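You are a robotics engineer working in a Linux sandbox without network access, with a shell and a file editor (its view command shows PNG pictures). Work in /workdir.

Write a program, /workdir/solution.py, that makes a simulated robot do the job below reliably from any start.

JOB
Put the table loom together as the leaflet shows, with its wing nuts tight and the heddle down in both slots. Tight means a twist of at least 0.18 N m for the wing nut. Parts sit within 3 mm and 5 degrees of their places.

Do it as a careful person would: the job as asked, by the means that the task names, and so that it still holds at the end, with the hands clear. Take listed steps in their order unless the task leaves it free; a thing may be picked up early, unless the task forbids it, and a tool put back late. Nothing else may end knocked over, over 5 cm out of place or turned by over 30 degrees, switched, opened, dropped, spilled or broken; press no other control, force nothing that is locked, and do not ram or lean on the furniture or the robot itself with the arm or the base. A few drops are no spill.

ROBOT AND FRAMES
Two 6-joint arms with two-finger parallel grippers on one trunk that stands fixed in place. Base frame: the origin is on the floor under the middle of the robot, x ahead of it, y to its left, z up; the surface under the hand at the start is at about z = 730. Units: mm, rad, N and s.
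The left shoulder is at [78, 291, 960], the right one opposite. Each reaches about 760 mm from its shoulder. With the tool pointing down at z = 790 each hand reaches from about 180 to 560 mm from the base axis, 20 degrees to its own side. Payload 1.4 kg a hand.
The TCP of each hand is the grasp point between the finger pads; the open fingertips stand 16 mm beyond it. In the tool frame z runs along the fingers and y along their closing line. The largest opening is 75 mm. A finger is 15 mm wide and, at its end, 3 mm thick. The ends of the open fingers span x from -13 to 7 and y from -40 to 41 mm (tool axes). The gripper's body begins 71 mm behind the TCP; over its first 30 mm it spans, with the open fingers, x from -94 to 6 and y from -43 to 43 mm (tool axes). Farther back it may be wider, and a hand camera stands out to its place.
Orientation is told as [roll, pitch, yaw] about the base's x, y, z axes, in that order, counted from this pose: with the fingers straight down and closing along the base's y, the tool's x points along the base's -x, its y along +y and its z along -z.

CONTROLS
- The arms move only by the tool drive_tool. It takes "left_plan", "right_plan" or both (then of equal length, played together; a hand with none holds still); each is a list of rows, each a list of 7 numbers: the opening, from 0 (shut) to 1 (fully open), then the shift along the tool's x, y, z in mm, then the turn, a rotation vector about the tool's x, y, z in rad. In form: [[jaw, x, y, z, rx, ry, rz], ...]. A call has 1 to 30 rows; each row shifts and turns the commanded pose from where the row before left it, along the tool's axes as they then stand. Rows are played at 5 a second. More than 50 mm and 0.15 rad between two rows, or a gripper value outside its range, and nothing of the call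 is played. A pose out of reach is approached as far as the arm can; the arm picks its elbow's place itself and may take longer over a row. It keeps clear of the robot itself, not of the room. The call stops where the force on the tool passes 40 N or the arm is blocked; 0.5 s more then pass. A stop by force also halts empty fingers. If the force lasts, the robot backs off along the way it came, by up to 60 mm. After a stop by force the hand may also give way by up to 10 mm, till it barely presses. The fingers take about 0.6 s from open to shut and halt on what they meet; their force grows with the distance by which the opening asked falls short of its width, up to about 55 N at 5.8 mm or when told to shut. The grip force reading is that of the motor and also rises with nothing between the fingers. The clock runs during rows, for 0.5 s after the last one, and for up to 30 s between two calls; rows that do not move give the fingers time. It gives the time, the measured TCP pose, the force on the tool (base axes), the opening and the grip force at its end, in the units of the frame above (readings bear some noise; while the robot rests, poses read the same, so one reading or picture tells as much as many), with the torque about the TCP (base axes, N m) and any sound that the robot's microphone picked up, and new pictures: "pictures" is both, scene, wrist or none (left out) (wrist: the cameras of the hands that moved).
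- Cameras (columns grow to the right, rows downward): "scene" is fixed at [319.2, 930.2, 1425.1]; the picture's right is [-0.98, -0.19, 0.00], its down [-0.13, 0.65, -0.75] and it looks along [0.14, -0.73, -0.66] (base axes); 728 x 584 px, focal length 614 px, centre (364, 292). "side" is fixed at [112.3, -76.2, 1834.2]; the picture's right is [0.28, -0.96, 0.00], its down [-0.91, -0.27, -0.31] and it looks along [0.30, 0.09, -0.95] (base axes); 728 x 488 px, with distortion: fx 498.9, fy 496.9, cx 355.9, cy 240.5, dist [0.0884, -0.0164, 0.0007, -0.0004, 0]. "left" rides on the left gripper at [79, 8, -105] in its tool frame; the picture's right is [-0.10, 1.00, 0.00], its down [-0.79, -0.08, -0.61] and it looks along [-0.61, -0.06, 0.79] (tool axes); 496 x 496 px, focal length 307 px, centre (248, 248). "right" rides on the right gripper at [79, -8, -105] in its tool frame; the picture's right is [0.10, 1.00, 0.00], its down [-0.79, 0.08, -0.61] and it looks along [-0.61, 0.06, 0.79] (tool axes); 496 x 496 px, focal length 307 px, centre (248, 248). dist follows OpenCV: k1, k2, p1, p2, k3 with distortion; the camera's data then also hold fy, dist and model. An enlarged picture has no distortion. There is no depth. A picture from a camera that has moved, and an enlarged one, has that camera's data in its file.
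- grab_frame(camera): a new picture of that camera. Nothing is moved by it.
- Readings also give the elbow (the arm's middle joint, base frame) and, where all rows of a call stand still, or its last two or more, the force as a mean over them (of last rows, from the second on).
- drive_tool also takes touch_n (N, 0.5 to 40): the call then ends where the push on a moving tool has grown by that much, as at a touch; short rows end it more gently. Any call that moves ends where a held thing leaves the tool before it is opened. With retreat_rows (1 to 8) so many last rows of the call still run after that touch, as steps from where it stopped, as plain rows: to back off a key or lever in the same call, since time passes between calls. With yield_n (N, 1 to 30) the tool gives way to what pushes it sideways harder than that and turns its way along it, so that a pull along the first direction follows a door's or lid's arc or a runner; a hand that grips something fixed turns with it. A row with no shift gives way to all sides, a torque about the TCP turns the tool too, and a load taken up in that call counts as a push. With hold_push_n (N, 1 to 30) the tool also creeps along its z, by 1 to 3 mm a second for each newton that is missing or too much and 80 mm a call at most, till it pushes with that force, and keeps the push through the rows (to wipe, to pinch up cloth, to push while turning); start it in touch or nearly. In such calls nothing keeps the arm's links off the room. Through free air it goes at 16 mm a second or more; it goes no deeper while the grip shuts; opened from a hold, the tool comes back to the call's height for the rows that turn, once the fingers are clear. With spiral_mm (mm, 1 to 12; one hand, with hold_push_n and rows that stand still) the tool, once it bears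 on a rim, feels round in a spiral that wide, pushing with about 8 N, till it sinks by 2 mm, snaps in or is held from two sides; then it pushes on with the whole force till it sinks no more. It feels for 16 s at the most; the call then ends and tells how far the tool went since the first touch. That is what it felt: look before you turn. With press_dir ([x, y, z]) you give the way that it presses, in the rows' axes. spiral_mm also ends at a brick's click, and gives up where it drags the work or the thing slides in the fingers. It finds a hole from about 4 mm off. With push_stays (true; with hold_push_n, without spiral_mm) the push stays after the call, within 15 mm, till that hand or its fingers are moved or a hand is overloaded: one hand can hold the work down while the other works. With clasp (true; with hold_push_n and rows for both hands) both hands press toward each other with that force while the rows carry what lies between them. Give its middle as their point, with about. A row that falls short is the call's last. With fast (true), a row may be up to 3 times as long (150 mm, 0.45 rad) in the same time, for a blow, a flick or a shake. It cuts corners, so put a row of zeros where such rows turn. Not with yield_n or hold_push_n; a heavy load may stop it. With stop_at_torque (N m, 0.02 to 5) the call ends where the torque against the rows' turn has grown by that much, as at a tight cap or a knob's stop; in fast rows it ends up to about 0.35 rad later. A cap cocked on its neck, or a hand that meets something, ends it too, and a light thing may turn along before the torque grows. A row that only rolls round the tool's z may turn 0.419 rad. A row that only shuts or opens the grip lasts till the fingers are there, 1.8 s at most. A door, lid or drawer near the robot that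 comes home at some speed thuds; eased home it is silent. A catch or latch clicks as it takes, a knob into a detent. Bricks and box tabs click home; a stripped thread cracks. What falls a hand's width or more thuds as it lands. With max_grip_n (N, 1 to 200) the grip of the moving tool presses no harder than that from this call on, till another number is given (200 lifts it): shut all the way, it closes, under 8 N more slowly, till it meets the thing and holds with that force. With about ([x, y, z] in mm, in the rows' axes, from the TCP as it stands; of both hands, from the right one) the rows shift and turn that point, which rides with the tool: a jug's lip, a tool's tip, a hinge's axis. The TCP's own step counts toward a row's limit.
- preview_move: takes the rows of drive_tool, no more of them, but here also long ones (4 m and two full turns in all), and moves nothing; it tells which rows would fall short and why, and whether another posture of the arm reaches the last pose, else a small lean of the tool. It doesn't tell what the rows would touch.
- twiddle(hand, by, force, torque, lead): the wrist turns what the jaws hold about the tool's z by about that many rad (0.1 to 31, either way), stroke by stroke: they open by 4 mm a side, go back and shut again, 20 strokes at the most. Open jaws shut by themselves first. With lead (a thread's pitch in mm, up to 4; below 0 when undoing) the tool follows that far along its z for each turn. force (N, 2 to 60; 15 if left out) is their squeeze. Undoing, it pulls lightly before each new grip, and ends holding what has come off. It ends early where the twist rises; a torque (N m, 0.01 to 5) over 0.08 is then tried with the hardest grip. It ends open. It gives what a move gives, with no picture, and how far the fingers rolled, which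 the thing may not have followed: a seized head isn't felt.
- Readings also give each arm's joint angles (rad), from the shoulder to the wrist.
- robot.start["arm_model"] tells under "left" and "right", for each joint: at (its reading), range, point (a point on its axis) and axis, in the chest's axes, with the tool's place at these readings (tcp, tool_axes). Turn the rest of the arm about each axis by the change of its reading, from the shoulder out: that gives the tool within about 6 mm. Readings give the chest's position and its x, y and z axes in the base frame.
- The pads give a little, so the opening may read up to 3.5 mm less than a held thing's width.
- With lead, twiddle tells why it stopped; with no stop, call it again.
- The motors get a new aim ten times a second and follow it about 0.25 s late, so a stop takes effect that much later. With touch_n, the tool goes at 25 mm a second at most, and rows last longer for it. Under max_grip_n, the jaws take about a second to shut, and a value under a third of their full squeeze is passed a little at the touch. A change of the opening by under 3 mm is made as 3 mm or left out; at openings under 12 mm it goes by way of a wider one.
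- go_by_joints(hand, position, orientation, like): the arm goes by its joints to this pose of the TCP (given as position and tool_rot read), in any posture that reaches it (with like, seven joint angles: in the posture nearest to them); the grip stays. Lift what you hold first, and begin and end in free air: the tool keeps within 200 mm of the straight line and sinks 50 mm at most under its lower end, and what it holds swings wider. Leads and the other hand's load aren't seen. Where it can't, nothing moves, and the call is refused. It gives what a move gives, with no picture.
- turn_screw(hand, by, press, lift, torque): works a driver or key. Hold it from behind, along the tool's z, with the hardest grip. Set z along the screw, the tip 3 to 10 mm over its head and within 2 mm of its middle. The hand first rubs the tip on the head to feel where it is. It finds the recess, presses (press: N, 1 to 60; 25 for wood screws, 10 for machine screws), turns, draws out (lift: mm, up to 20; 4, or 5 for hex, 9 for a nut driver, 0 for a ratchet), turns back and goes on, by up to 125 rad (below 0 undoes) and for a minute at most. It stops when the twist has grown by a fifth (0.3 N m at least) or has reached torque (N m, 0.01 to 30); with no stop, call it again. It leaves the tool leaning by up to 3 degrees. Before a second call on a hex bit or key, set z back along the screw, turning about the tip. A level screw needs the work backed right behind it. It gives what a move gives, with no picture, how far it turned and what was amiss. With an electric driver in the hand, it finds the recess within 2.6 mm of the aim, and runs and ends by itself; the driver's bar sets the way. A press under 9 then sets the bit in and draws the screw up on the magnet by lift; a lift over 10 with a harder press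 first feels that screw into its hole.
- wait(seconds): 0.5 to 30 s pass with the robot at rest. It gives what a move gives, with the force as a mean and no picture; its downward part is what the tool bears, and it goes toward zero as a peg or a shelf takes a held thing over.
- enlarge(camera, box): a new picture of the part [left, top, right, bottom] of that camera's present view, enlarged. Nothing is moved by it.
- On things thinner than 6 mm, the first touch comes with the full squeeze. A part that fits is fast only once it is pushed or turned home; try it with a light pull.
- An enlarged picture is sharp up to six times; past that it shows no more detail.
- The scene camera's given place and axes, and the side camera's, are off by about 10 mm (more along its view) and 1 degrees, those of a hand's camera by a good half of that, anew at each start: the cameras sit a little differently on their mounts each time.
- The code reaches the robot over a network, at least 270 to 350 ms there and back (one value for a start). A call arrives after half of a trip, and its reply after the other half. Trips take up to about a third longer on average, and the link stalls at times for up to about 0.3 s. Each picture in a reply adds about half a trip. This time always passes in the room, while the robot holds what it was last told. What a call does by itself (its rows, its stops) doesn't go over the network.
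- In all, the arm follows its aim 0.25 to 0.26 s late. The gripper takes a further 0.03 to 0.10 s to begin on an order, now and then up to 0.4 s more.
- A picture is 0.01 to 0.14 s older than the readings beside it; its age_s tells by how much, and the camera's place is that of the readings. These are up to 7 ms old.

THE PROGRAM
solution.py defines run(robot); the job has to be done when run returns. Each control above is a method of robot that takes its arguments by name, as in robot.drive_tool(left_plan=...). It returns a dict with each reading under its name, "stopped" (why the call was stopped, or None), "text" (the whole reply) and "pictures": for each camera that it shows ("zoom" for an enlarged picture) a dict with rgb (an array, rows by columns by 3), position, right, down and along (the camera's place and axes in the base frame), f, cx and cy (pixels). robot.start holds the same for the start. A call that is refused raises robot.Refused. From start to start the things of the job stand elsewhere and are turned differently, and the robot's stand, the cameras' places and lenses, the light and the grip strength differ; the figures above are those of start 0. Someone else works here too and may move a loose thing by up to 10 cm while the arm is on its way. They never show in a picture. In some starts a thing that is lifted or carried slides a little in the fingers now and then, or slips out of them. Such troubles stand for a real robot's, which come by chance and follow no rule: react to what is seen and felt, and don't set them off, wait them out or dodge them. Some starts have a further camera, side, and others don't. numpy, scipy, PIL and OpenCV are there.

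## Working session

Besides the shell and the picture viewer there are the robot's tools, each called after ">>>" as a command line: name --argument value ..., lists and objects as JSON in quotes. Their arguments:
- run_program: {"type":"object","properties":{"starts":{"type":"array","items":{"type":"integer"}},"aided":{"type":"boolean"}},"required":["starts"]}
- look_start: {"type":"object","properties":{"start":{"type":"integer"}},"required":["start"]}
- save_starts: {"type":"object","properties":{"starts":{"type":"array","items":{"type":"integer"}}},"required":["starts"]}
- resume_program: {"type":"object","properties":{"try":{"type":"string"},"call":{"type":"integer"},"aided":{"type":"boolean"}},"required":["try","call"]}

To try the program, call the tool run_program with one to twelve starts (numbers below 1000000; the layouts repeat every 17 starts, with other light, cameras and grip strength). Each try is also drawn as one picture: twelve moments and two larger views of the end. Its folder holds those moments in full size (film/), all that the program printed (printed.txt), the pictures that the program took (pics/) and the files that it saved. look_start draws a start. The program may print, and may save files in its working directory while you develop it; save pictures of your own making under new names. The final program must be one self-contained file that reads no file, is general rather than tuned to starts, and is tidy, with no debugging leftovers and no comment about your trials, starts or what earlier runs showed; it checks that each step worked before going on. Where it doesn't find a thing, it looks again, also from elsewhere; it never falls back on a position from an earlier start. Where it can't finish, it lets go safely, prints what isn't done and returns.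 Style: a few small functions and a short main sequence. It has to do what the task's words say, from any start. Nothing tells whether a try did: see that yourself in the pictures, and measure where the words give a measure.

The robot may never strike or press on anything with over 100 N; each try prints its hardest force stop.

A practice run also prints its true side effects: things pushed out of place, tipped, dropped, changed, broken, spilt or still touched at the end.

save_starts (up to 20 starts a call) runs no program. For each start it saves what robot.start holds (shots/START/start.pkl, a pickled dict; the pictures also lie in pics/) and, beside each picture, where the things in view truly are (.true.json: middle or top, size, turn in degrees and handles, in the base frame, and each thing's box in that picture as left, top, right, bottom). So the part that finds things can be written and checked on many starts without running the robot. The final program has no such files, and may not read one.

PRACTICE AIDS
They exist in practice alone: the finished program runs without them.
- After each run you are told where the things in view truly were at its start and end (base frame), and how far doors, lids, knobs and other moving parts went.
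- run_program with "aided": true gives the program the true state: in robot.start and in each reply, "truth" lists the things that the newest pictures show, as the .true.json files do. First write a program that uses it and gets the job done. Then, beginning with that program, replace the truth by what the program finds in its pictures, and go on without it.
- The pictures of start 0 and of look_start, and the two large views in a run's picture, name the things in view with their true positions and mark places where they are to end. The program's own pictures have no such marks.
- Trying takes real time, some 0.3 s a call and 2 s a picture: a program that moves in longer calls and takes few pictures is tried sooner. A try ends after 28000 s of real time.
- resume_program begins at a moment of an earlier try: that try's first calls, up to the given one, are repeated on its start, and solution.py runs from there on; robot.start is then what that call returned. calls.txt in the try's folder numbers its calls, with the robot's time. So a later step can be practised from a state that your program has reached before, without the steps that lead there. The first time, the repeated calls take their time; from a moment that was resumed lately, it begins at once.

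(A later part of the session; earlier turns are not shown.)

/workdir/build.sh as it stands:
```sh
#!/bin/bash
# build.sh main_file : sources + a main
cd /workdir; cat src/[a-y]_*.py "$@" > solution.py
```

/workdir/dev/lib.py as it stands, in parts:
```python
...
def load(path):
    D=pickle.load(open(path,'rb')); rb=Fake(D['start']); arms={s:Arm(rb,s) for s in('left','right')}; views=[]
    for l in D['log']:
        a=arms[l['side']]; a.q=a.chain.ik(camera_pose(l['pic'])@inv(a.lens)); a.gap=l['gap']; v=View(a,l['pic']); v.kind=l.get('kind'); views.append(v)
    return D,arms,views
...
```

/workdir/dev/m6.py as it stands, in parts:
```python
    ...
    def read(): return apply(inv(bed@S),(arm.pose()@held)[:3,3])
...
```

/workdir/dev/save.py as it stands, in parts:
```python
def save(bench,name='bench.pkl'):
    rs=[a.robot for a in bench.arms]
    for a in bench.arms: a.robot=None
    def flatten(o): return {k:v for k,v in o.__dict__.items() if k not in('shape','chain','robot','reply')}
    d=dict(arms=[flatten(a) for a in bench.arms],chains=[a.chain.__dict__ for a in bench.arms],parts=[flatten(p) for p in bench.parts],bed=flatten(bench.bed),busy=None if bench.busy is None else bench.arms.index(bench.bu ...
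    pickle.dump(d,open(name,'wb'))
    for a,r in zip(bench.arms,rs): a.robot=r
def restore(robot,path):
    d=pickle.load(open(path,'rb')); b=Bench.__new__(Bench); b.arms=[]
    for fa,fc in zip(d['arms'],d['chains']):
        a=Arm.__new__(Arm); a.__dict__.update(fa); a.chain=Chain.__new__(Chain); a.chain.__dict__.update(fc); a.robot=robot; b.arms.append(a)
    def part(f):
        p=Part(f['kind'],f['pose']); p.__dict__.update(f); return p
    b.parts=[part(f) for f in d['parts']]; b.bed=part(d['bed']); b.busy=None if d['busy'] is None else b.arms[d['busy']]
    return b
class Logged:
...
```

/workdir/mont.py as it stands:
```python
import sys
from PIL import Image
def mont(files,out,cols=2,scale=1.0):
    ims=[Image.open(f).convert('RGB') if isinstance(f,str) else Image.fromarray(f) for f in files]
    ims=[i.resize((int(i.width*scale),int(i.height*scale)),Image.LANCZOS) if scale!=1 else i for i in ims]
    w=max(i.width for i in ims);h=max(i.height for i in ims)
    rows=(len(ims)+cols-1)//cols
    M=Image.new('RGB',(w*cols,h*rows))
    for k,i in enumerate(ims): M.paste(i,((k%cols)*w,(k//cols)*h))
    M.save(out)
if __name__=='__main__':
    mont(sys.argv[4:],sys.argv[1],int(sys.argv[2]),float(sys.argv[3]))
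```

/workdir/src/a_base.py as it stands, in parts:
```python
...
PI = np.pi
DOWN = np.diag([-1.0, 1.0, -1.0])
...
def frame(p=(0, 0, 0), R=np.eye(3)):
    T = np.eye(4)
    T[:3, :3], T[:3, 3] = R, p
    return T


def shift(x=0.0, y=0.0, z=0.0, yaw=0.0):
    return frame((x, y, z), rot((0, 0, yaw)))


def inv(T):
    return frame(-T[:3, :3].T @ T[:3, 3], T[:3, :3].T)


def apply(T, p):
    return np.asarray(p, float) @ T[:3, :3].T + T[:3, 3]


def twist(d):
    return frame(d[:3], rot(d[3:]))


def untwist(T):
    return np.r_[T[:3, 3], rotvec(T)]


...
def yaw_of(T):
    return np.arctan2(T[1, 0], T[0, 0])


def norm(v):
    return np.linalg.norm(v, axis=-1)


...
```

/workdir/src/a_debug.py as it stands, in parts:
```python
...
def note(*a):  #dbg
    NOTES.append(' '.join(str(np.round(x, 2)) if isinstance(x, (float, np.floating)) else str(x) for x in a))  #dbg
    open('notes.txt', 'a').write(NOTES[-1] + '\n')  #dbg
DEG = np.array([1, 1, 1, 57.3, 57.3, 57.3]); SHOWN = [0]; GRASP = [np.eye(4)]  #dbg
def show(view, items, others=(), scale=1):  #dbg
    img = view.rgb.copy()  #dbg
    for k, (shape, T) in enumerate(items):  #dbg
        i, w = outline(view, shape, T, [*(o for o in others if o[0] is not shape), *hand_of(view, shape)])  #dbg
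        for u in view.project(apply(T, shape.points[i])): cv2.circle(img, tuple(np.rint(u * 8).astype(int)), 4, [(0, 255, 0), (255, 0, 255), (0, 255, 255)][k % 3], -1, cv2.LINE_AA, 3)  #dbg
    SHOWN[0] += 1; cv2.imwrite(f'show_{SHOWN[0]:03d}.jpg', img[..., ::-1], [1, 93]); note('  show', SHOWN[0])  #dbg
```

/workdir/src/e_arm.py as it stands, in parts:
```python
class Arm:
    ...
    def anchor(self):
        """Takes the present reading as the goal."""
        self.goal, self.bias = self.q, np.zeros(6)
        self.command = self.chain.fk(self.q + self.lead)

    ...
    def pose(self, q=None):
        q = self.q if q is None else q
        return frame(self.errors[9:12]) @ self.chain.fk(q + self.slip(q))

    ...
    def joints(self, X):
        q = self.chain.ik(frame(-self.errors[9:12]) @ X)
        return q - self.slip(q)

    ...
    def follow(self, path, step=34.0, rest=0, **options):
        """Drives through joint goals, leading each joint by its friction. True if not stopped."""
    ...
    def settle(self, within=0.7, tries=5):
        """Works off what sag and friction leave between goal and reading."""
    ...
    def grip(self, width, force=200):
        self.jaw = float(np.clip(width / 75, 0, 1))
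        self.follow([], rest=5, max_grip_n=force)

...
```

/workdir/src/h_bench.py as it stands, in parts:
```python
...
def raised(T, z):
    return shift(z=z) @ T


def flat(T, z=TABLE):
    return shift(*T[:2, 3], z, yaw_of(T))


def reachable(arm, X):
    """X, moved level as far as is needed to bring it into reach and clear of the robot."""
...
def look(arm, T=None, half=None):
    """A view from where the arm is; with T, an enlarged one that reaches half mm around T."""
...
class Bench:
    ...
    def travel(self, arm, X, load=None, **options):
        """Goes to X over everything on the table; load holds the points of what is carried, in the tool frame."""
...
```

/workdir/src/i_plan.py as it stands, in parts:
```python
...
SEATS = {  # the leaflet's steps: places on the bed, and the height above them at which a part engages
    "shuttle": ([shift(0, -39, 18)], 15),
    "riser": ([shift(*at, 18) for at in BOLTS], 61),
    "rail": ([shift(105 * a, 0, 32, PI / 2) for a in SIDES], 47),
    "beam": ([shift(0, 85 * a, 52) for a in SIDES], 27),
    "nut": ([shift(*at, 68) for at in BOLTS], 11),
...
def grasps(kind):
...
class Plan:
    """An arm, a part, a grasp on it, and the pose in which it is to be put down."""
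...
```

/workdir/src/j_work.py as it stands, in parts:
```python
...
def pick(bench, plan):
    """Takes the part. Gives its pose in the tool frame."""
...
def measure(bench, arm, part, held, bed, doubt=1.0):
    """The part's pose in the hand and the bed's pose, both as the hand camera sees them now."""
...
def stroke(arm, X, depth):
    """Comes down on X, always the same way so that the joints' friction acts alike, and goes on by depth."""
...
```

View /workdir/tmp/a.png

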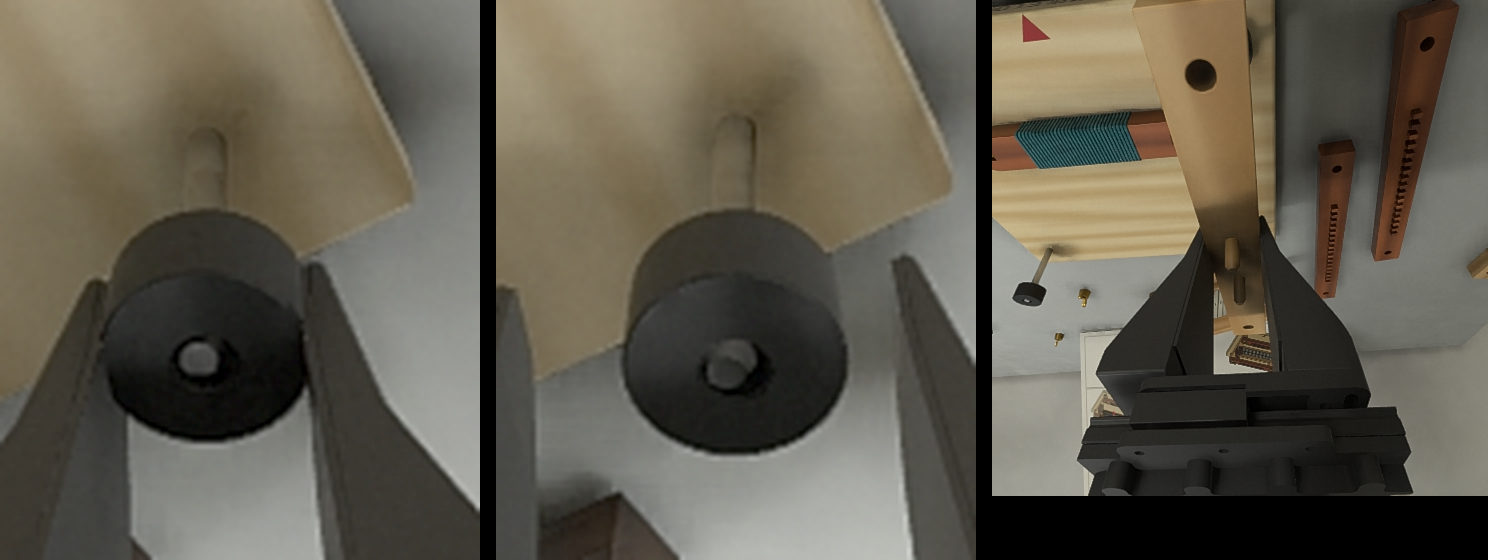

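```bash
cd /workdir; cat > dev/m7.py <<'E'
def run(robot):
    bench=restore(Logged(robot),'/workdir/runs/021_start0/bench.pkl')
    kind='nut'; part=min([p for p in bench.parts if p.kind=='nut'],key=lambda p:p.pose[0,3])
    arm=bench.arms[1]; seat=SEATS[kind][0][[i for i in range(4) if norm((bench.bed.pose@SEATS[kind][0][i])[:2,3]-(332,99))<10][0]]
    out=(bench.bed.pose@seat)[:3,3]-arm.chain.foot; head=np.arctan2(out[1],out[0])
    g=min([g for g in grasps(kind) if g.cost==0],key=lambda g:abs(arm.joints(part.pose@g.pose)[5]))
    gy=yaw_of(g.pose@frame(R=DOWN))
    target=shift(*(bench.bed.pose@seat)[:3,3],head+PI/2-gy); plan=Plan(arm,part,g,target,0); GRASP[0]=g.pose
    note('q at target',arm.joints(target@g.pose),'after',arm.joints(target@shift(yaw=-PI)@g.pose))
    seat=inv(bench.bed.pose)@target
    held=pick(bench,plan)
    gate=raised(seat,11)
    X=bench.bed.pose@gate@inv(held)
    bench.travel(arm,reachable(arm,raised(X@shift(35),50)),apply(held,part.shape.skin))
    held,bed=measure(bench,arm,part,held,bench.bed.pose,2.5)
    aim=raised(bed@gate,3)
    for attempt in range(-3,0):
        stroke(arm,aim@inv(held),-4)
        used,(held,bed)=held,measure(bench,arm,part,held,bed)
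        off=untwist(inv(bed@gate)@arm.pose()@used); note('stroke',attempt,off*DEG)
        aim=aim@twist((0,0,4,0,0,0)-off)
    save(bench); pickle.dump((held,bed,aim,seat,bench.parts.index(part),g.pose),open('st.pkl','wb')); note('calls',arm.robot.n)
    for dx,dy in [(0,0),(4,0),(0,0),(0,1.5),(0,-1.5),(1.5,0),(-1.5,0),(-4,0),(0,0)]:
        stroke(arm,aim@shift(dx,dy)@inv(held),12)
        used,(held,bed)=held,measure(bench,arm,part,held,bed)
        off=untwist(inv(bed@gate)@arm.pose()@held); note('stroke',dx,dy,off*DEG,arm.reply[arm.side+'_force'],arm.gap)
E
./build.sh dev/save.py dev/m7.py; tail -3 runs/021_start0/calls.txt
```

```text
432 886.1 s grab_frame
433 893.2 s drive_tool
434 895.1 s drive_tool
```

>>> resume_program --try "021_start0" --call 434 --aided true

```text
start 0: the program ran to its end; ended at 1009 s after 61 calls; force stops 0; side effects: tl nut3 is still touched; picture: runs/022_start0/film.png
truly, at the start (base frame, mm): loom bed middle [427.0, 194.0, 770.0], turned -96.0 degrees; frame riser middle [474.0, 21.0, 737.0], turned 82.0 degrees; frame riser middle [318.0, -149.0, 737.0], turned 143.0 degrees; frame riser middle [478.0, -78.0, 737.0], turned -104.0 degrees; frame riser middle [400.0, -36.0, 737.0], turned -21.0 degrees; side rail middle [574.0, 489.0, 746.0], turned -81.0 degrees; side rail middle [568.0, 578.0, 746.0], turned -103.0 degrees; warp beam middle [563.0, 369.0, 741.0], turned -1.0 degrees; warp beam middle [482.0, 424.0, 741.0], turned 4.0 degrees; heddle block middle [411.0, 13.0, 751.0], turned 89.0 degrees; heddle block middle [531.0, -130.0, 751.0], turned -89.0 degrees; rigid heddle middle [634.0, 206.0, 772.0], turned -67.0 degrees; wound shuttle middle [383.0, -288.0, 739.0], turned -173.0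 degrees; wing nut middle [619.0, 37.0, 739.0], turned 157.0 degrees; wing nut middle [755.0, -104.0, 739.0], turned 136.0 degrees; wing nut middle [385.0, -177.0, 739.0], turned -39.0 degrees
truly, at the end (base frame, mm): loom bed middle [427.0, 194.0, 770.0], turned -96.0 degrees; frame riser middle [500.0, 81.0, 757.0], turned 69.0 degrees; frame riser middle [522.0, 289.0, 757.0], turned 25.0 degrees; frame riser middle [332.0, 99.0, 757.0], turned 94.0 degrees; frame riser middle [353.0, 307.0, 757.0], turned 119.0 degrees; side rail middle [438.0, 298.0, 780.0], turned -96.0 degrees; side rail middle [415.0, 90.0, 780.0], turned -96.0 degrees; warp beam middle [512.0, 185.0, 793.0], turned -96.0 degrees; warp beam middle [342.0, 203.0, 793.0], turned -96.0 degrees; heddle block middle [408.0, 13.0, 751.0], turned 88.0 degrees; heddle block middle [531.0, -130.0, 751.0], turned -89.0 degrees; rigid heddle middle [634.0, 206.0, 772.0], turned -67.0 degrees; wound shuttle middle [388.0, 197.0, 759.0], turned -96.0 degrees; wing nut middle [619.0, 37.0, 739.0], turned 157.0 degrees; wing nut middle [755.0, -104.0, 739.0], turned 136.0 degrees; wing nut middle [331.0, 98.0, 813.0], turned 146.0 degrees
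```

```bash
cd /workdir/runs/022_start0; grep -v "show" notes.txt | cut -c1-170; python ../../mont.py ../../tmp/a.png 3 0.9 show_002.jpg show_009.jpg show_010.jpg show_012.jpg show_014.jpg show_028.jpg
```

```text
q at target [ 1.05  0.98  1.02  1.14  1.53 -1.61] after [0.87 0.98 1.02 1.14 1.53 1.36]
inspect nut [-2.86  0.32 -0.43] 1.13 0.53 0.42
inspect nut [ 0.64 -0.49 -0.58] -0.69 0.57 0.43
at grasp [-2.71 -1.21 -1.16]
gripped 12.9 [-2.39 -1.43 -1.26]
   seen 0.4 0.34 held [ 1.41  0.36  2.26  0.15 -0.13  0.16] bed [-3.01 -4.38 -0.49  0.01  0.1   0.6 ]
   seen 0.52 0.39 held [ 0.81  0.35  3.38  0.26 -0.15 -0.03] bed [-2.11 -3.08 -0.45  0.01  0.01  0.51]
stroke -3 [-2.98  3.22 11.45  0.59  0.61 -0.05]
   seen 0.52 0.38 held [ 0.45  0.42  3.88  0.54 -0.1   0.32] bed [-1.94 -3.15  0.12  0.02  0.07  0.44]
stroke -2 [ 0.27  0.1   1.84 -0.1  -0.07  0.05]
   seen 0.53 0.37 held [ 0.4   0.41  3.89  0.71 -0.29  0.08] bed [-2.07 -2.99  0.58  0.04  0.14  0.5 ]
stroke -1 [-0.98  0.27  4.89  0.04  0.27 -0.15]
calls 34
   seen 0.55 0.36 held [ 0.54  0.34  3.9   0.38 -0.35  0.63] bed [-1.88 -2.96  0.71  0.05  0.23  0.44]
stroke 0 0 [-0.04  0.73 -6.2  -0.25  0.07 -0.49] [0.8, 1.7, 4.3] 12.7
   seen 0.52 0.34 held [ 0.54  0.25  3.91  0.11 -0.38  0.5 ] bed [-2.08 -2.65  0.78  0.09  0.33  0.42]
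stroke 4 0 [ 3.98  0.09 -0.95 -0.48 -0.28  0.06] [1.4, 4.2, 6.4] 12.7
   seen 0.58 0.41 held [ 0.61  0.23  3.9  -0.04 -0.52  0.69] bed [-1.82 -1.99  1.94  0.1   0.41  0.35]
stroke 0 0 [-0.71  0.66 -7.23 -0.37 -0.23 -0.07] [-0.1, 0.0, 3.8] 12.7
   seen 0.58 0.48 held [ 0.64  0.18  3.92 -0.24 -0.46  0.56] bed [-1.47 -1.28  2.9   0.11  0.44  0.32]
stroke 0 1.5 [-2.24  2.85 -2.86 -0.22 -0.35  0.39] [1.5, 5.7, 7.2] 12.7
   seen 0.27 0.39 held [ 0.12 -0.21  4.42 -0.15  0.07  1.12] bed [-1.83 -1.92  3.15  0.08  0.54  0.37]
stroke 0 -1.5 [-1.58  0.93 -8.74  0.3  -1.19 -0.29] [0.8, 3.8, 5.9] 12.7
   seen 0.59 0.4 held [ 0.31  0.13  4.25 -0.33 -0.12  0.93] bed [-1.86 -1.46  3.86  0.09  0.64  0.3 ]
stroke 1.5 0 [-1.41  0.62 -8.65 -0.29 -0.01  0.27] [1.4, 4.9, 5.3] 12.7
   seen 0.57 0.47 held [ 0.37  0.05  4.23 -0.51 -0.07  0.87] bed [-1.75 -1.16  3.83  0.08  0.72  0.31]
stroke -1.5 0 [-3.54  1.08 -3.31 -0.49 -0.48  0.2 ] [1.6, 4.3, 7.6] 12.7
   seen 0.55 0.49 held [ 0.5   0.    4.18 -0.51 -0.04  0.8 ] bed [-1.81 -1.22  4.14  0.07  0.79  0.33]
stroke -4 0 [-5.18  1.17 -3.38 -0.25 -0.64  0.21] [2.0, 5.3, 7.2] 12.7
   seen 0.58 0.44 held [ 0.43  0.09  4.27 -0.6  -0.42  1.09] bed [-1.63 -1.09  4.45  0.06  0.88  0.25]
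stroke 0 0 [-1.61  0.82 -8.8  -0.56 -0.22  0.12] [0.3, 1.4, 3.6] 12.7
```

View /workdir/tmp/a.png

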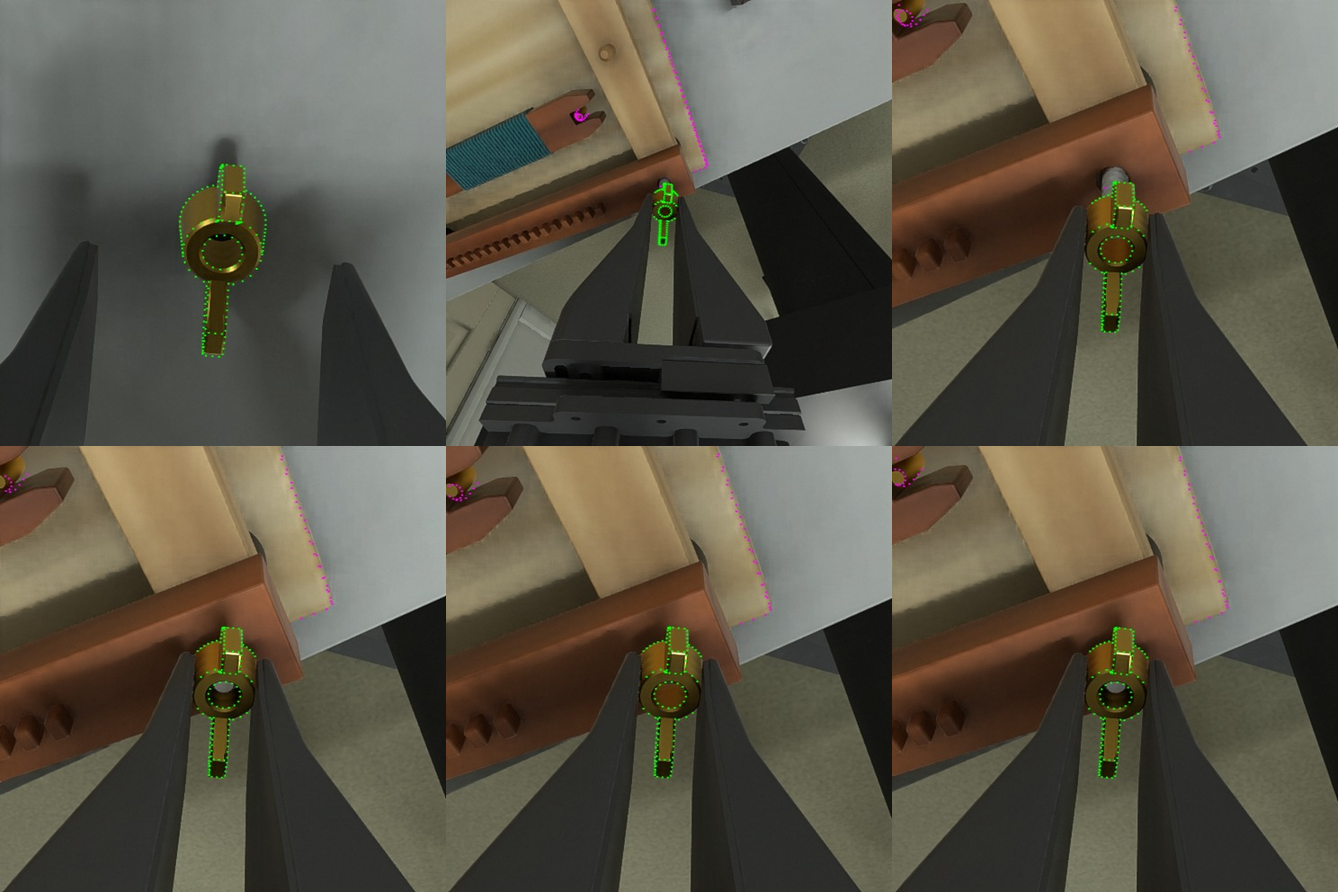

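```bash
cd /workdir; cat > dev/m8.py <<'E'
def tr(arm):
    r=arm.robot.grab_frame(camera=arm.side); t=r['truth']; t=t['things'] if isinstance(t,dict) else t
    return [(x.get('middle'),x.get('turn_deg',x.get('turn'))) for x in t if 'nut' in x['name'] and x['middle'][2]>790]
def run(robot):
    bench=restore(Logged(robot),'/workdir/runs/022_start0/bench.pkl'); arm=bench.arms[1]
    held,bed,aim,seat,i,G=pickle.load(open('/workdir/runs/022_start0/st.pkl','rb')); GRASP[0]=G; part=bench.parts[i]
    arm.read(robot.start); arm.anchor()
    N=arm.pose()@held; N=flat(N,N[2,3]); z0=N[2,3]
    def say(t): note(t,'nut',untwist(inv(N)@arm.pose()@held)*DEG,'F',arm.reply[arm.side+'_force'],'T',arm.reply[arm.side+'_wrist_torque'],arm.gap,arm.reply['stopped'],[l for l in arm.reply['text'].split('\n') if 'sound' in l or 'heard' in l])
    def arc(a,b,dz): return [arm.joints(raised(N,dz)@shift(yaw=-t)@inv(held)) for t in np.linspace(a,b,int(abs(b-a)/0.1)+2)[1:]]
    say('start'); note(tr(arm)); dz=-3
    for k in range(16):
        for a,b in((0,PI/2),(PI/2,PI)):
            ok=arm.follow(arc(a,b,dz),rest=1); say(f'turn {k}')
            if abs(arm.reply[arm.side+'_wrist_torque'][2])>0.5: ok=False
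            if not ok: break
        here=(arm.pose()@held)[2,3]-z0
        arm.grip(48); note(tr(arm))
        if not ok: break
        dz=here
        arm.follow(arc(PI,0,dz),rest=1); arm.settle(1.0,2); say(' back')
        v=look(arm,arm.pose()@held,35); show(v,[])
        arm.grip(0); say(' grip'); dz-=2
    note('calls',arm.robot.n)
E
./build.sh dev/save.py dev/m8.py; python - <<'E'
import json,glob
f=sorted(glob.glob('/workdir/shots/0/pics/*.true.json')+glob.glob('/workdir/shots/0/*.true.json'))[0]
d=json.load(open(f)); print(str(d)[:500])
E
```

```text
{'time_s': 0.0, 'things': [{'name': 'loom bed', 'centre': [427.0, 194.0, 770.0], 'size': [260.0, 220.0, 79.0], 'yaw': -96.0, 'tilt': 0, 'foot_top_z': [730.0, 809.0], 'box': [170, 111, 409, 296]}, {'name': 'frame riser', 'centre': [474.0, 21.0, 737.0], 'size': [24.0, 23.0, 14.0], 'yaw': 82.0, 'tilt': 0, 'foot_top_z': [730.0, 744.0], 'box': [169, 243, 183, 261]}, {'name': 'frame riser', 'centre': [318.0, -149.0, 737.0], 'size': [24.0, 23.0, 14.0], 'yaw': 143.0, 'tilt': 0, 'foot_top_z': [730.0, 744
```

>>> resume_program --try "022_start0" --call 495 --aided true

```text
start 0: the program crashed; ended at 1010 s after 1 calls; force stops 0; side effects: tl nut3 is still touched; picture: runs/023_start0/film.png
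truly, at the start (base frame, mm): loom bed middle [427.0, 194.0, 770.0], turned -96.0 degrees; frame riser middle [474.0, 21.0, 737.0], turned 82.0 degrees; frame riser middle [318.0, -149.0, 737.0], turned 143.0 degrees; frame riser middle [478.0, -78.0, 737.0], turned -104.0 degrees; frame riser middle [400.0, -36.0, 737.0], turned -21.0 degrees; side rail middle [574.0, 489.0, 746.0], turned -81.0 degrees; side rail middle [568.0, 578.0, 746.0], turned -103.0 degrees; warp beam middle [563.0, 369.0, 741.0], turned -1.0 degrees; warp beam middle [482.0, 424.0, 741.0], turned 4.0 degrees; heddle block middle [411.0, 13.0, 751.0], turned 89.0 degrees; heddle block middle [531.0, -130.0, 751.0], turned -89.0 degrees; rigid heddle middle [634.0, 206.0, 772.0], turned -67.0 degrees; wound shuttle middle [383.0, -288.0, 739.0], turned -173.0 degrees; wing nut middle [619.0, 37.0, 739.0], turned 157.0 degrees; wing nut middle [755.0, -104.0, 739.0], turned 136.0 degrees; wing nut middle [385.0, -177.0, 739.0], turned -39.0 degrees
truly, at the end (base frame, mm): loom bed middle [427.0, 194.0, 770.0], turned -96.0 degrees; frame riser middle [500.0, 81.0, 757.0], turned 69.0 degrees; frame riser middle [522.0, 289.0, 757.0], turned 25.0 degrees; frame riser middle [332.0, 99.0, 757.0], turned 94.0 degrees; frame riser middle [353.0, 307.0, 757.0], turned 119.0 degrees; side rail middle [438.0, 298.0, 780.0], turned -96.0 degrees; side rail middle [415.0, 90.0, 780.0], turned -96.0 degrees; warp beam middle [512.0, 185.0, 793.0], turned -96.0 degrees; warp beam middle [342.0, 203.0, 793.0], turned -96.0 degrees; heddle block middle [408.0, 13.0, 751.0], turned 88.0 degrees; heddle block middle [531.0, -130.0, 751.0], turned -89.0 degrees; rigid heddle middle [634.0, 206.0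, 772.0], turned -67.0 degrees; wound shuttle middle [388.0, 197.0, 759.0], turned -96.0 degrees; wing nut middle [619.0, 37.0, 739.0], turned 157.0 degrees; wing nut middle [755.0, -104.0, 739.0], turned 136.0 degrees; wing nut middle [331.0, 98.0, 813.0], turned 146.0 degrees
Traceback (most recent call last):
  File "solution.py", line 1064, in run
    say('start'); note(tr(arm)); dz=-3
                       ~~^^^^^
  File "solution.py", line 1056, in tr
    return [(x.get('middle'),x.get('turn_deg',x.get('turn'))) for x in t if 'nut' in x['name'] and x['middle'][2]>790]
                                                                                                   ~^^^^^^^^^^
KeyError: 'middle'
```

```bash
cd /workdir; sed -i "s/return \[(x.get('middle').*/return [(x['centre'],x['yaw'],x['tilt'],x['foot_top_z']) for x in t if 'nut' in x['name'] and x['centre'][2]>790]/" dev/m8.py; ./build.sh dev/save.py dev/m8.py
```

```text
(no output)
```

>>> resume_program --try "022_start0" --call 495 --aided true

```text
start 0: the program ran to its end; ended at 1293 s after 109 calls; force stops 1, the hardest at 40 N; side effects: none; picture: runs/024_start0/film.png
truly, at the start (base frame, mm): loom bed middle [427.0, 194.0, 770.0], turned -96.0 degrees; frame riser middle [474.0, 21.0, 737.0], turned 82.0 degrees; frame riser middle [318.0, -149.0, 737.0], turned 143.0 degrees; frame riser middle [478.0, -78.0, 737.0], turned -104.0 degrees; frame riser middle [400.0, -36.0, 737.0], turned -21.0 degrees; side rail middle [574.0, 489.0, 746.0], turned -81.0 degrees; side rail middle [568.0, 578.0, 746.0], turned -103.0 degrees; warp beam middle [563.0, 369.0, 741.0], turned -1.0 degrees; warp beam middle [482.0, 424.0, 741.0], turned 4.0 degrees; heddle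 block middle [411.0, 13.0, 751.0], turned 89.0 degrees; heddle block middle [531.0, -130.0, 751.0], turned -89.0 degrees; rigid heddle middle [634.0, 206.0, 772.0], turned -67.0 degrees; wound shuttle middle [383.0, -288.0, 739.0], turned -173.0 degrees; wing nut middle [619.0, 37.0, 739.0], turned 157.0 degrees; wing nut middle [755.0, -104.0, 739.0], turned 136.0 degrees; wing nut middle [385.0, -177.0, 739.0], turned -39.0 degrees
truly, at the end (base frame, mm): loom bed middle [442.0, 209.0, 770.0], turned -109.0 degrees; frame riser middle [488.0, 82.0, 757.0], turned 56.0 degrees; frame riser middle [556.0, 281.0, 757.0], turned 12.0 degrees; frame riser middle [327.0, 138.0, 757.0], turned 80.0 degrees; frame riser middle [396.0, 336.0, 757.0], turned 105.0 degrees; side rail middle [476.0, 309.0, 780.0], turned -109.0 degrees; side rail middle [407.0, 111.0, 780.0], turned -109.0 degrees; warp beam middle [522.0, 182.0, 793.0], turned -109.0 degrees; warp beam middle [362.0, 237.0, 793.0], turned -109.0 degrees; heddle block middle [408.0, 13.0, 751.0], turned 88.0 degrees; heddle block middle [531.0, -130.0, 751.0], turned -89.0 degrees; rigid heddle middle [634.0, 206.0, 772.0], turned -67.0 degrees; wound shuttle middle [405.0, 222.0, 759.0], turned -109.0 degrees; wing nut middle [619.0, 37.0, 739.0], turned 157.0 degrees; wing nut middle [755.0, -104.0, 739.0], turned 136.0 degrees; wing nut middle [327.0, 138.0, 807.0], turned -94.0 degrees
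```

```bash
cd /workdir/runs/024_start0; grep -v "show" notes.txt | cut -c1-150
```

```text
start nut [ 0.    0.   -0.    1.6  -0.35  0.  ] F [-1.2, 1.5, 5.2] T [-0.09, 0.09, -0.04] 12.7 None []
[([331.0, 98.0, 813.0], 146.0, 0, [804.0, 822.0])]
turn 0 nut [ -0.03  -0.54  -1.28   1.24   0.63 -89.64] F [-2.9, -0.7, 3.4] T [-0.12, -0.04, 0.08] 12.7 None []
turn 0 nut [   0.99   -0.2    -1.78    0.38    0.25 -179.71] F [-1.1, -1.7, 2.6] T [-0.04, -0.02, 0.08] 12.7 None []
[([331.0, 98.0, 812.0], -33.0, 0, [803.0, 821.0])]
 back nut [-1.36 -2.01 -2.95 -0.35  0.04  0.06] F [1.4, 2.9, -1.1] T [0.05, -0.03, -0.01] 47.6 None []
 grip nut [-1.43 -0.68 -1.78 -0.17 -0.05  0.06] F [1.9, 2.8, -0.8] T [-0.04, 0.06, 0.02] 13.1 None []
turn 1 nut [ -0.65  -1.99  -3.77   1.08   0.43 -89.3 ] F [-0.4, 0.8, -0.2] T [-0.11, -0.01, 0.09] 13.1 None []
turn 1 nut [  -0.48   -0.26   -3.66    0.75    0.21 -179.42] F [5.2, 5.8, -0.8] T [-0.09, 0.04, 0.09] 13.1 None []
[([331.0, 98.0, 812.0], 149.0, 0, [803.0, 821.0])]
 back nut [-1.67 -0.07 -3.82 -0.03  0.2   0.16] F [3.1, 5.5, -0.1] T [-0.03, 0.01, 0.01] 48.1 None []
 grip nut [-1.12  0.08 -2.6   0.24 -0.12  0.16] F [1.0, 0.2, 0.2] T [-0.02, 0.05, 0.0] 13.1 None []
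turn 2 nut [ -0.42  -2.29  -4.37   0.91   0.   -89.36] F [-2.6, -3.0, 0.4] T [0.09, -0.11, 0.05] 13.1 None []
turn 2 nut [  -0.43    0.1    -4.35    0.84    0.23 -179.65] F [2.8, 4.6, 1.0] T [-0.08, 0.02, 0.05] 13.1 None []
[([331.0, 99.0, 811.0], -28.0, 0, [802.0, 820.0])]
 back nut [-0.1   0.8  -3.32  0.02 -0.14 -0.12] F [3.9, 4.9, -0.7] T [-0.05, 0.05, -0.02] 48.1 None []
 grip nut [-0.06  0.02 -3.2   0.13 -0.13 -0.13] F [3.5, 5.3, 0.7] T [-0.1, 0.06, -0.08] 13.1 None []
turn 3 nut [ -0.56  -2.97  -4.57   0.64   0.06 -89.58] F [-0.6, -0.3, -0.3] T [0.0, -0.12, 0.1] 12.4 None []
turn 3 nut [  -2.93   -0.04   -4.71    0.42   -0.03 -179.01] F [3.9, 5.8, 0.8] T [-0.15, 0.02, 0.02] 12.4 None []
[([330.0, 99.0, 811.0], 168.0, 0, [802.0, 820.0])]
 back nut [-0.66 -0.52 -5.11  0.02  0.2   0.28] F [2.2, 4.5, -1.8] T [-0.04, -0.02, -0.05] 48.3 None []
 grip nut [-0.85  0.01 -4.73  0.19  0.22  0.33] F [1.0, 0.5, 0.5] T [0.15, -0.08, -0.02] 12.7 None []
turn 4 nut [ -1.29  -3.67  -7.07   0.74  -0.34 -89.3 ] F [-1.7, -4.4, 0.7] T [0.07, -0.22, 0.06] 12.7 None []
turn 4 nut [  -2.62   -0.13   -7.14    0.84    0.22 -179.19] F [4.3, 6.9, 0.0] T [-0.15, 0.13, 0.05] 12.7 None []
[([330.0, 99.0, 810.0], -12.0, 0, [801.0, 819.0])]
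 back nut [ 0.68 -0.49 -7.29  0.23 -0.   -0.13] F [1.8, 2.8, -1.7] T [0.0, 0.02, -0.03] 47.6 None []
 grip nut [ 0.69  0.12 -7.2   0.33  0.01  0.27] F [1.8, 4.2, -0.2] T [0.02, -0.17, -0.03] 12.7 None []
turn 5 nut [ -0.99  -3.82  -8.76   0.66   0.1  -89.07] F [4.4, 7.6, 0.6] T [-0.3, -0.03, 0.09] 12.7 None []
turn 5 nut [  -3.71   -0.05   -9.31    0.3     0.87 -179.15] F [3.9, 7.5, 0.3] T [-0.38, 0.16, 0.08] 12.9 None []
[([330.0, 99.0, 810.0], 167.0, 0, [801.0, 819.0])]
 back nut [ 0.9   1.27 -6.24  0.39  0.02  0.04] F [-2.1, -3.5, 0.1] T [-0.02, 0.02, 0.0] 47.8 None []
 grip nut [ 0.47  0.17 -7.31  0.1   0.04  0.05] F [-0.1, -1.0, 1.9] T [0.17, -0.06, 0.01] 12.9 None []
turn 6 nut [ -1.26  -3.28  -8.78   0.54  -0.27 -89.3 ] F [1.8, 3.5, 2.2] T [-0.26, -0.02, 0.08] 12.7 None []
turn 6 nut [  -2.9    -0.21   -9.21    0.24   -0.04 -179.3 ] F [7.8, 8.4, -0.1] T [-0.35, 0.27, 0.09] 12.9 None []
[([330.0, 99.0, 809.0], -13.0, 0, [800.0, 818.0])]
 back nut [ 3.    0.54 -9.77  0.28 -0.46 -0.24] F [2.7, 1.7, -2.6] T [-0.02, -0.05, -0.05] 47.8 None []
 grip nut [ 8.97 -0.75 -8.13 -0.02 -1.36 -0.35] F [5.2, 5.3, 0.1] T [-0.06, -0.04, 0.0] 10.8 None []
turn 7 nut [ -3.71 -15.97  -9.63  -2.14  -1.81 -88.77] F [-2.7, -4.8, -0.5] T [0.09, -0.13, 0.05] 10.8 None []
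turn 7 nut [ -21.81   -1.18   -7.39   -4.41   -0.22 -178.29] F [0.3, 6.1, -0.4] T [-0.13, 0.01, 0.12] 2.8 None []
[([328.0, 101.0, 809.0], 150.0, 0, [800.0, 818.0])]
 back nut [-1.12  0.13 -7.93  0.08  0.21  0.05] F [-2.8, -2.8, -0.3] T [0.02, 0.04, 0.04] 48.1 None []
 grip nut [-0.53 -0.14 -7.6   0.01 -0.03 -0.12] F [-0.1, -1.5, -0.7] T [0.07, -0.01, -0.01] 13.6 None []
turn 8 nut [ -3.61  -4.    -8.98  -0.11   0.23 -89.24] F [-2.4, -2.8, 0.1] T [0.02, -0.07, 0.04] 13.6 None []
turn 8 nut [  -5.43   -0.36   -9.45   -0.68    0.11 -179.14] F [2.5, 5.3, 0.3] T [-0.03, 0.08, 0.04] 13.3 None []
[([328.0, 100.0, 808.0], -25.0, 0, [799.0, 817.0])]
 back nut [ 1.08  0.58 -8.71  0.24 -0.12 -0.19] F [1.2, -0.8, -0.8] T [0.02, 0.05, -0.01] 48.3 None []
 grip nut [ 1.81 -0.49 -8.25  0.04 -0.32 -0.12] F [2.1, 1.1, -1.0] T [-0.16, 0.02, -0.06] 12.4 None []
turn 9 nut [ -3.84  -9.52  -9.62  -0.89  -0.68 -89.18] F [-1.6, -0.7, -0.2] T [-0.22, -0.01, 0.04] 12.2 None []
turn 9 nut [ -11.64   -0.21   -9.69   -2.27   -0.13 -178.49] F [2.3, 5.3, -0.4] T [0.16, -0.05, 0.03] 12.2 None []
[([328.0, 100.0, 808.0], 165.0, 0, [799.0, 817.0])]
 back nut [-1.91 -0.   -8.43  0.09  0.27 -0.13] F [-0.6, -3.5, -0.7] T [0.01, -0.05, 0.01] 48.3 None []
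 grip nut [-2.32 -0.54 -8.42 -0.04  0.37 -0.01] F [0.2, -0.5, 0.6] T [0.14, -0.05, -0.03] 12.7 None []
turn 10 nut [ -4.14  -4.72  -9.97  -0.26  -0.07 -88.89] F [1.1, 2.4, 1.1] T [-0.28, 0.04, 0.05] 12.7 None []
turn 10 nut [  -6.94   -0.05  -10.16   -0.67    0.04 -179.25] F [6.2, 9.4, 0.7] T [-0.26, 0.25, 0.08] 12.7 None []
[([328.0, 100.0, 807.0], -12.0, 0, [798.0, 816.0])]
 back nut [  0.74   0.05 -11.3    0.12  -0.02  -0.18] F [0.7, -1.6, -1.0] T [0.04, -0.03, 0.0] 47.6 None []
 grip nut [11.94 -1.52 -9.29 -0.14 -1.66 -1.32] F [1.1, -3.3, 0.6] T [-0.04, -0.08, -0.1] 2.3 None []
HALT stopped in row 14 (right hand): the force on the tool passed its limit at 40 N (the readings are from after the stop); the commanded pose is now 
turn 11 nut [-12.37   6.16  -7.35   0.85   2.01 -62.22] F [-0.1, -0.1, 0.9] T [0.13, -0.04, -0.01] 2.1 stopped in row 14 (right hand): the force on th
[([327.0, 138.0, 807.0], -94.0, 0, [798.0, 816.0])]
calls 109
```

```bash
cd /workdir/runs; grep -h "stopped in row" 024_start0/replies.txt | cut -c1-600; ls -l --time-style=full-iso 021_start0/pics | sed -n '2p;$p' | cut -c30-; ls -l --time-style=full-iso 021_start0/bench*.pkl 024_start0/show_001.jpg 024_start0/show_011.jpg | cut -c30-; sed -n '1p;53,55p' 021_start0/calls.txt
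```

```text
stopped in row 14 (right hand): the force on the tool passed its limit at 40 N (the readings are from after the stop); the commanded pose is now the measured one
95 1970-01-01 00:00:00.000000000 +0000 075_right.json
09 1970-01-01 00:00:00.000000000 +0000 482_left.png
345 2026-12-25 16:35:19.673176202 +0000 021_start0/bench.pkl
233 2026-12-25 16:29:42.941003152 +0000 021_start0/bench115.pkl
392 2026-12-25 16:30:26.787145634 +0000 021_start0/bench153.pkl
551 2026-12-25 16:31:13.096132476 +0000 021_start0/bench190.pkl
710 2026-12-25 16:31:55.454039763 +0000 021_start0/bench229.pkl
869 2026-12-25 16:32:31.593702752 +0000 021_start0/bench262.pkl
028 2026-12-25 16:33:37.290987352 +0000 021_start0/bench304.pkl
187 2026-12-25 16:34:21.224619896 +0000 021_start0/bench340.pkl
346 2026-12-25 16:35:16.916938570 +0000 021_start0/bench379.pkl
074 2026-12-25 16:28:00.717881217 +0000 021_start0/bench38.pkl
851 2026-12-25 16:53:20.883690363 +0000 024_start0/show_001.jpg
511 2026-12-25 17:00:53.541386069 +0000 024_start0/show_011.jpg
1 6.9 s drive_tool
53 157.2 s drive_tool
54 162.2 s drive_tool
55 162.6 s grab_frame
```

```bash
cd /workdir/runs; grep -h "reach" */replies.txt */printed.txt 2>/dev/null | cut -c1-330 | sort | uniq | head -5; grep -h -i "stopped" */replies.txt | cut -c1-260 | sed 's/[0-9]\+/N/g' | sort | uniq -c | sort -rn | head; cat ../dev/layouts.py | head -40
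```

```text
left hand out of reach, approached as far as the arm can: row 1 (row 1: the arm would meet the robot's body; short by 10.0 mm and 0.017 rad)
left hand out of reach, approached as far as the arm can: row 1 (row 1: the arm would meet the robot's body; short by 37.0 mm and 0.0 rad)
left hand out of reach, approached as far as the arm can: row 1 (row 1: the arm would meet the robot's body; short by 38.0 mm and 0.0 rad)
left hand out of reach, approached as far as the arm can: row 1 (row 1: the arm would meet the robot's body; short by 40.0 mm and 0.017 rad)
left hand out of reach, approached as far as the arm can: row 1 (row 1: the arm would meet the robot's body; short by 41.0 mm and 0.0 rad)
      1 stopped in row N (right hand): the force on the tool passed its limit at N N (the readings are from after the stop); the commanded pose is now the measured one
      1 stopped in row N (right hand): it sank and bears again, or is held from two sides; the commanded pose is now the measured one
      1 stopped in row N (left hand): the force on the tool passed its limit at N N (the readings are from after the stop); the commanded pose is now the measured one
import json,glob,pickle,numpy as np,sys
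ab={'loom bed':'BED','rigid heddle':'HED','warp beam':'Be','side rail':'Ra','wing nut':'N','frame riser':'r','heddle block':'bl','wound shuttle':'Sh'}
def things(s):
    th={}
    for f in glob.glob(f'/workdir/shots/{s}/pics/*.true.json'):
        for t in json.load(open(f))['things']:
            p=t['centre']; th[(t['name'],round(p[0]),round(p[1]))]=t
    return th
if __name__=='__main__':
  for s in (map(int,sys.argv[1:]) if sys.argv[1:] else range(17)):
    print(s,' '.join(f"{ab.get(k[0],k[0])}({k[1]},{k[2]}{','+str(round(t['yaw'])) if ab.get(k[0]) in('BED','HED','Be','Ra','Sh') else ''})" for k,t in sorted(things(s).items())))
```

```bash
cd /workdir/runs; f=$(grep -l "out of reach" */replies.txt | head -1); echo $f; grep -m1 -B1 -A3 "out of reach" $f | cut -c1-300; grep -h "out of reach" */replies.txt | sed 's/[0-9.]\+/N/g' | sed 's/(row N: [^)]*)/(...)/g; s/\(row N (...)[,;]* *\)\+/ROWS /' | cut -c1-200 | sort | uniq -c | sort -rn | head -5; cd ..; python dev/layouts.py
```

```text
014_start7/replies.txt
left_elbow: [122.9, 126.0, 1166.2]
left hand out of reach, approached as far as the arm can: row 20 (row 20: the arm would meet the robot's body; short by 18.0 mm and 0.0 rad)
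right_position: [197.8, -431.1, 1000.2]
right_tool_rot: [0.003, 0.0, -0.602]
right_force: [0.8, -0.3, 1.1]
      8 left hand out of reach, approached as far as the arm can: ROWS 
0 r(318,-149) r(400,-36) r(474,21) r(478,-78) bl(411,13) bl(531,-130) BED(427,194,-96) HED(634,206,-67) Ra(568,578,-103) Ra(574,489,-81) Be(482,424,4) Be(563,369,-1) N(385,-177) N(619,37) N(755,-104) Sh(383,-288,-173)
1 r(298,-141) r(306,-360) r(359,-117) r(411,-158) bl(313,-254) bl(572,-3) BED(339,69,-16) HED(557,154,-79) Ra(332,377,84) Ra(366,479,66) Be(347,267,1) Be(385,316,3) N(378,-410) N(502,-311) N(516,-131) Sh(560,-278,-91)
2 r(383,-45) r(402,-237) r(438,3) r(482,-211) bl(308,-22) bl(390,-130) BED(322,173,-5) HED(533,147,-101) Ra(307,497,-87) Ra(413,589,-63) Be(348,445,0) Be(358,378,-178) N(204,-159) N(220,-15) N(266,-277) Sh(551,-76,-75)
3 r(282,-224) r(303,-335) r(449,-236) r(517,-111) bl(265,-105) bl(648,155) BED(388,97,-99) HED(584,77,-84) Ra(379,411,-109) Ra(419,514,78) Be(443,281,179) Be(562,325,0) N(316,-103) N(354,-251) N(552,-318) Sh(611,-165,1)
4 r(263,290) r(279,-237) r(483,-50) r(547,-78) bl(285,121) bl(630,-129) BED(432,161,-89) HED(609,185,-92) Ra(460,499,-92) Ra(564,562,-79) Be(403,445,1) Be(533,382,-5) N(388,-96) N(412,-139) N(482,-185) Sh(547,-214,79)
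5 r(306,-256) r(319,56) r(353,-341) r(368,-198) bl(446,-193) bl(523,-296) BED(467,0,-89) HED(637,22,-82) Ra(401,440,96) Ra(462,366,-98) Be(519,291,-2) Be(562,194,6) N(413,-282) N(685,-340) N(691,-231) Sh(619,-227,-92)
6 r(327,-237) r(376,-371) r(642,-385) r(644,-197) bl(366,-303) bl(377,-184) BED(476,27,-89) HED(672,26,-110) Ra(442,403,-115) Ra(458,298,91) Be(417,210,-3) Be(646,341,-85) N(315,-126) N(610,-282) N(652,-124) Sh(494,-203,171)
7 r(233,-81) r(241,-342) r(345,-237) r(456,-203) bl(379,-125) bl(519,-189) BED(386,69,-92) HED(543,63,-89) Ra(379,262,-95) Ra(399,327,81) Be(385,478,-169) Be(562,331,-82) N(281,-209) N(596,-183) N(612,-72) Sh(490,-324,-130)
8 r(246,-337) r(291,-373) r(338,-194) r(614,-227) bl(400,-393) bl(697,-129) BED(346,69,-83) HED(539,127,-76) Ra(468,488,-69) Ra(477,388,-79) Be(321,260,-3) Be(360,320,-2) N(263,-145) N(518,-92) N(562,-168) Sh(397,-113,-6)
9 r(387,-123) r(422,-313) r(463,-203) r(723,-122) bl(372,-177) bl(536,-133) BED(453,116,108) HED(673,199,-74) Ra(474,520,-78) Ra(476,440,-86) Be(479,332,0) Be(553,391,0) N(478,-346) N(478,-102) N(503,-194) Sh(638,-32,91)
10 r(266,68) r(313,-268) r(454,-280) r(509,-255) bl(306,-105) bl(662,-15) BED(420,125,-90) HED(583,121,-91) Ra(378,486,-92) Ra(405,431,-89) Be(384,382,3) Be(409,310,-169) N(258,163) N(385,-190) N(669,208) Sh(577,-149,-76)
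11 r(345,-224) r(363,-425) r(445,-287) r(476,-215) bl(451,-357) bl(604,-97) BED(453,-14,87) HED(659,39,-94) Ra(408,297,-82) Ra(640,315,-92) Be(472,219,-4) Be(475,155,-2) N(301,-305) N(386,-274) N(394,-226) Sh(642,-253,-164)
12 r(428,-265) r(457,-151) r(502,-228) r(624,21) bl(354,-66) bl(567,-135) BED(471,119,-94) HED(648,208,-88) Ra(511,482,-108) Ra(524,565,-97) Be(465,380,-3) Be(474,326,-2) N(386,-133) N(403,-61) N(553,-48) Sh(647,-200,74)
13 r(373,74) r(452,-360) r(492,-408) r(794,-228) bl(489,-256) bl(504,-141) BED(522,100,-93) HED(689,73,-91) Ra(518,391,-87) Ra(613,474,-98) Be(531,337,-2) Be(558,273,-4) N(371,-29) N(418,-293) N(442,-91) Sh(644,-217,-77)
14 r(324,-314) r(420,-362) r(459,-159) r(561,-145) bl(394,-441) bl(449,-248) BED(470,25,-90) HED(653,46,-83) Ra(484,385,-92) Ra(500,328,-93) Be(502,453,179) Be(553,246,-6) N(321,43) N(365,-248) N(717,-155) Sh(591,-227,-163)
15 r(273,-96) r(347,-183) r(411,-207) r(438,-367) bl(222,-25) bl(275,-285) BED(370,89,-90) HED(536,145,-80) Ra(313,493,-91) Ra(352,393,-88) Be(337,330,-7) Be(361,267,0) N(302,-401) N(366,-125) N(417,-144) Sh(542,-187,-55)
16 r(205,-284) r(263,-406) r(400,-135) r(537,-98) bl(218,-167) bl(611,87) BED(345,61,1) HED(534,73,-96) Ra(300,329,94) Ra(523,414,-76) Be(353,228,-2) Be(370,277,1) N(360,-316) N(382,-365) N(429,-218) Sh(538,-321,-60)
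```

```bash
cd /workdir/runs; grep -h "^#\|out of reach\|left_position" 014_start7/replies.txt | cut -c1-175 | grep -B2 -A4 "out of reach" | sed 's/left hand out of reach, approached as far as the arm can//' | head -50; grep -l "out of reach" */replies.txt
```

```text
#2 drive_tool [('left_plan', 21)]
left_position: [233.2, -76.1, 821.1]
: row 20 (row 20: the arm would meet the robot's body; short by 18.0 mm and 0.0 rad)
#5 drive_tool [('left_plan', 5)]
left_position: [232.6, -74.5, 819.1]
: row 1 (row 1: the arm would meet the robot's body; short by 10.0 mm and 0.017 rad)
#6 drive_tool [('left_plan', 2)]
left_position: [233.3, -75.3, 818.8]
: row 1 (row 1: the arm would meet the robot's body; short by 40.0 mm and 0.017 rad)
#7 drive_tool [('left_plan', 2)]
left_position: [233.3, -75.2, 818.8]
: row 1 (row 1: the arm would meet the robot's body; short by 41.0 mm and 0.0 rad)
#8 drive_tool [('left_plan', 2)]
left_position: [233.1, -75.5, 818.4]
: row 1 (row 1: the arm would meet the robot's body; short by 37.0 mm and 0.0 rad)
#9 drive_tool [('left_plan', 2)]
left_position: [233.1, -75.5, 818.3]
: row 1 (row 1: the arm would meet the robot's body; short by 42.0 mm and 0.0 rad)
#10 drive_tool [('left_plan', 2)]
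left_position: [233.1, -75.4, 818.3]
: row 1 (row 1: the arm would meet the robot's body; short by 38.0 mm and 0.0 rad)
#13 drive_tool [('left_plan', 5)]
left_position: [233.1, -75.3, 818.1]
: row 1 (row 1: the arm would meet the robot's body; short by 5.0 mm and 0.0 rad)
014_start7/replies.txt
```

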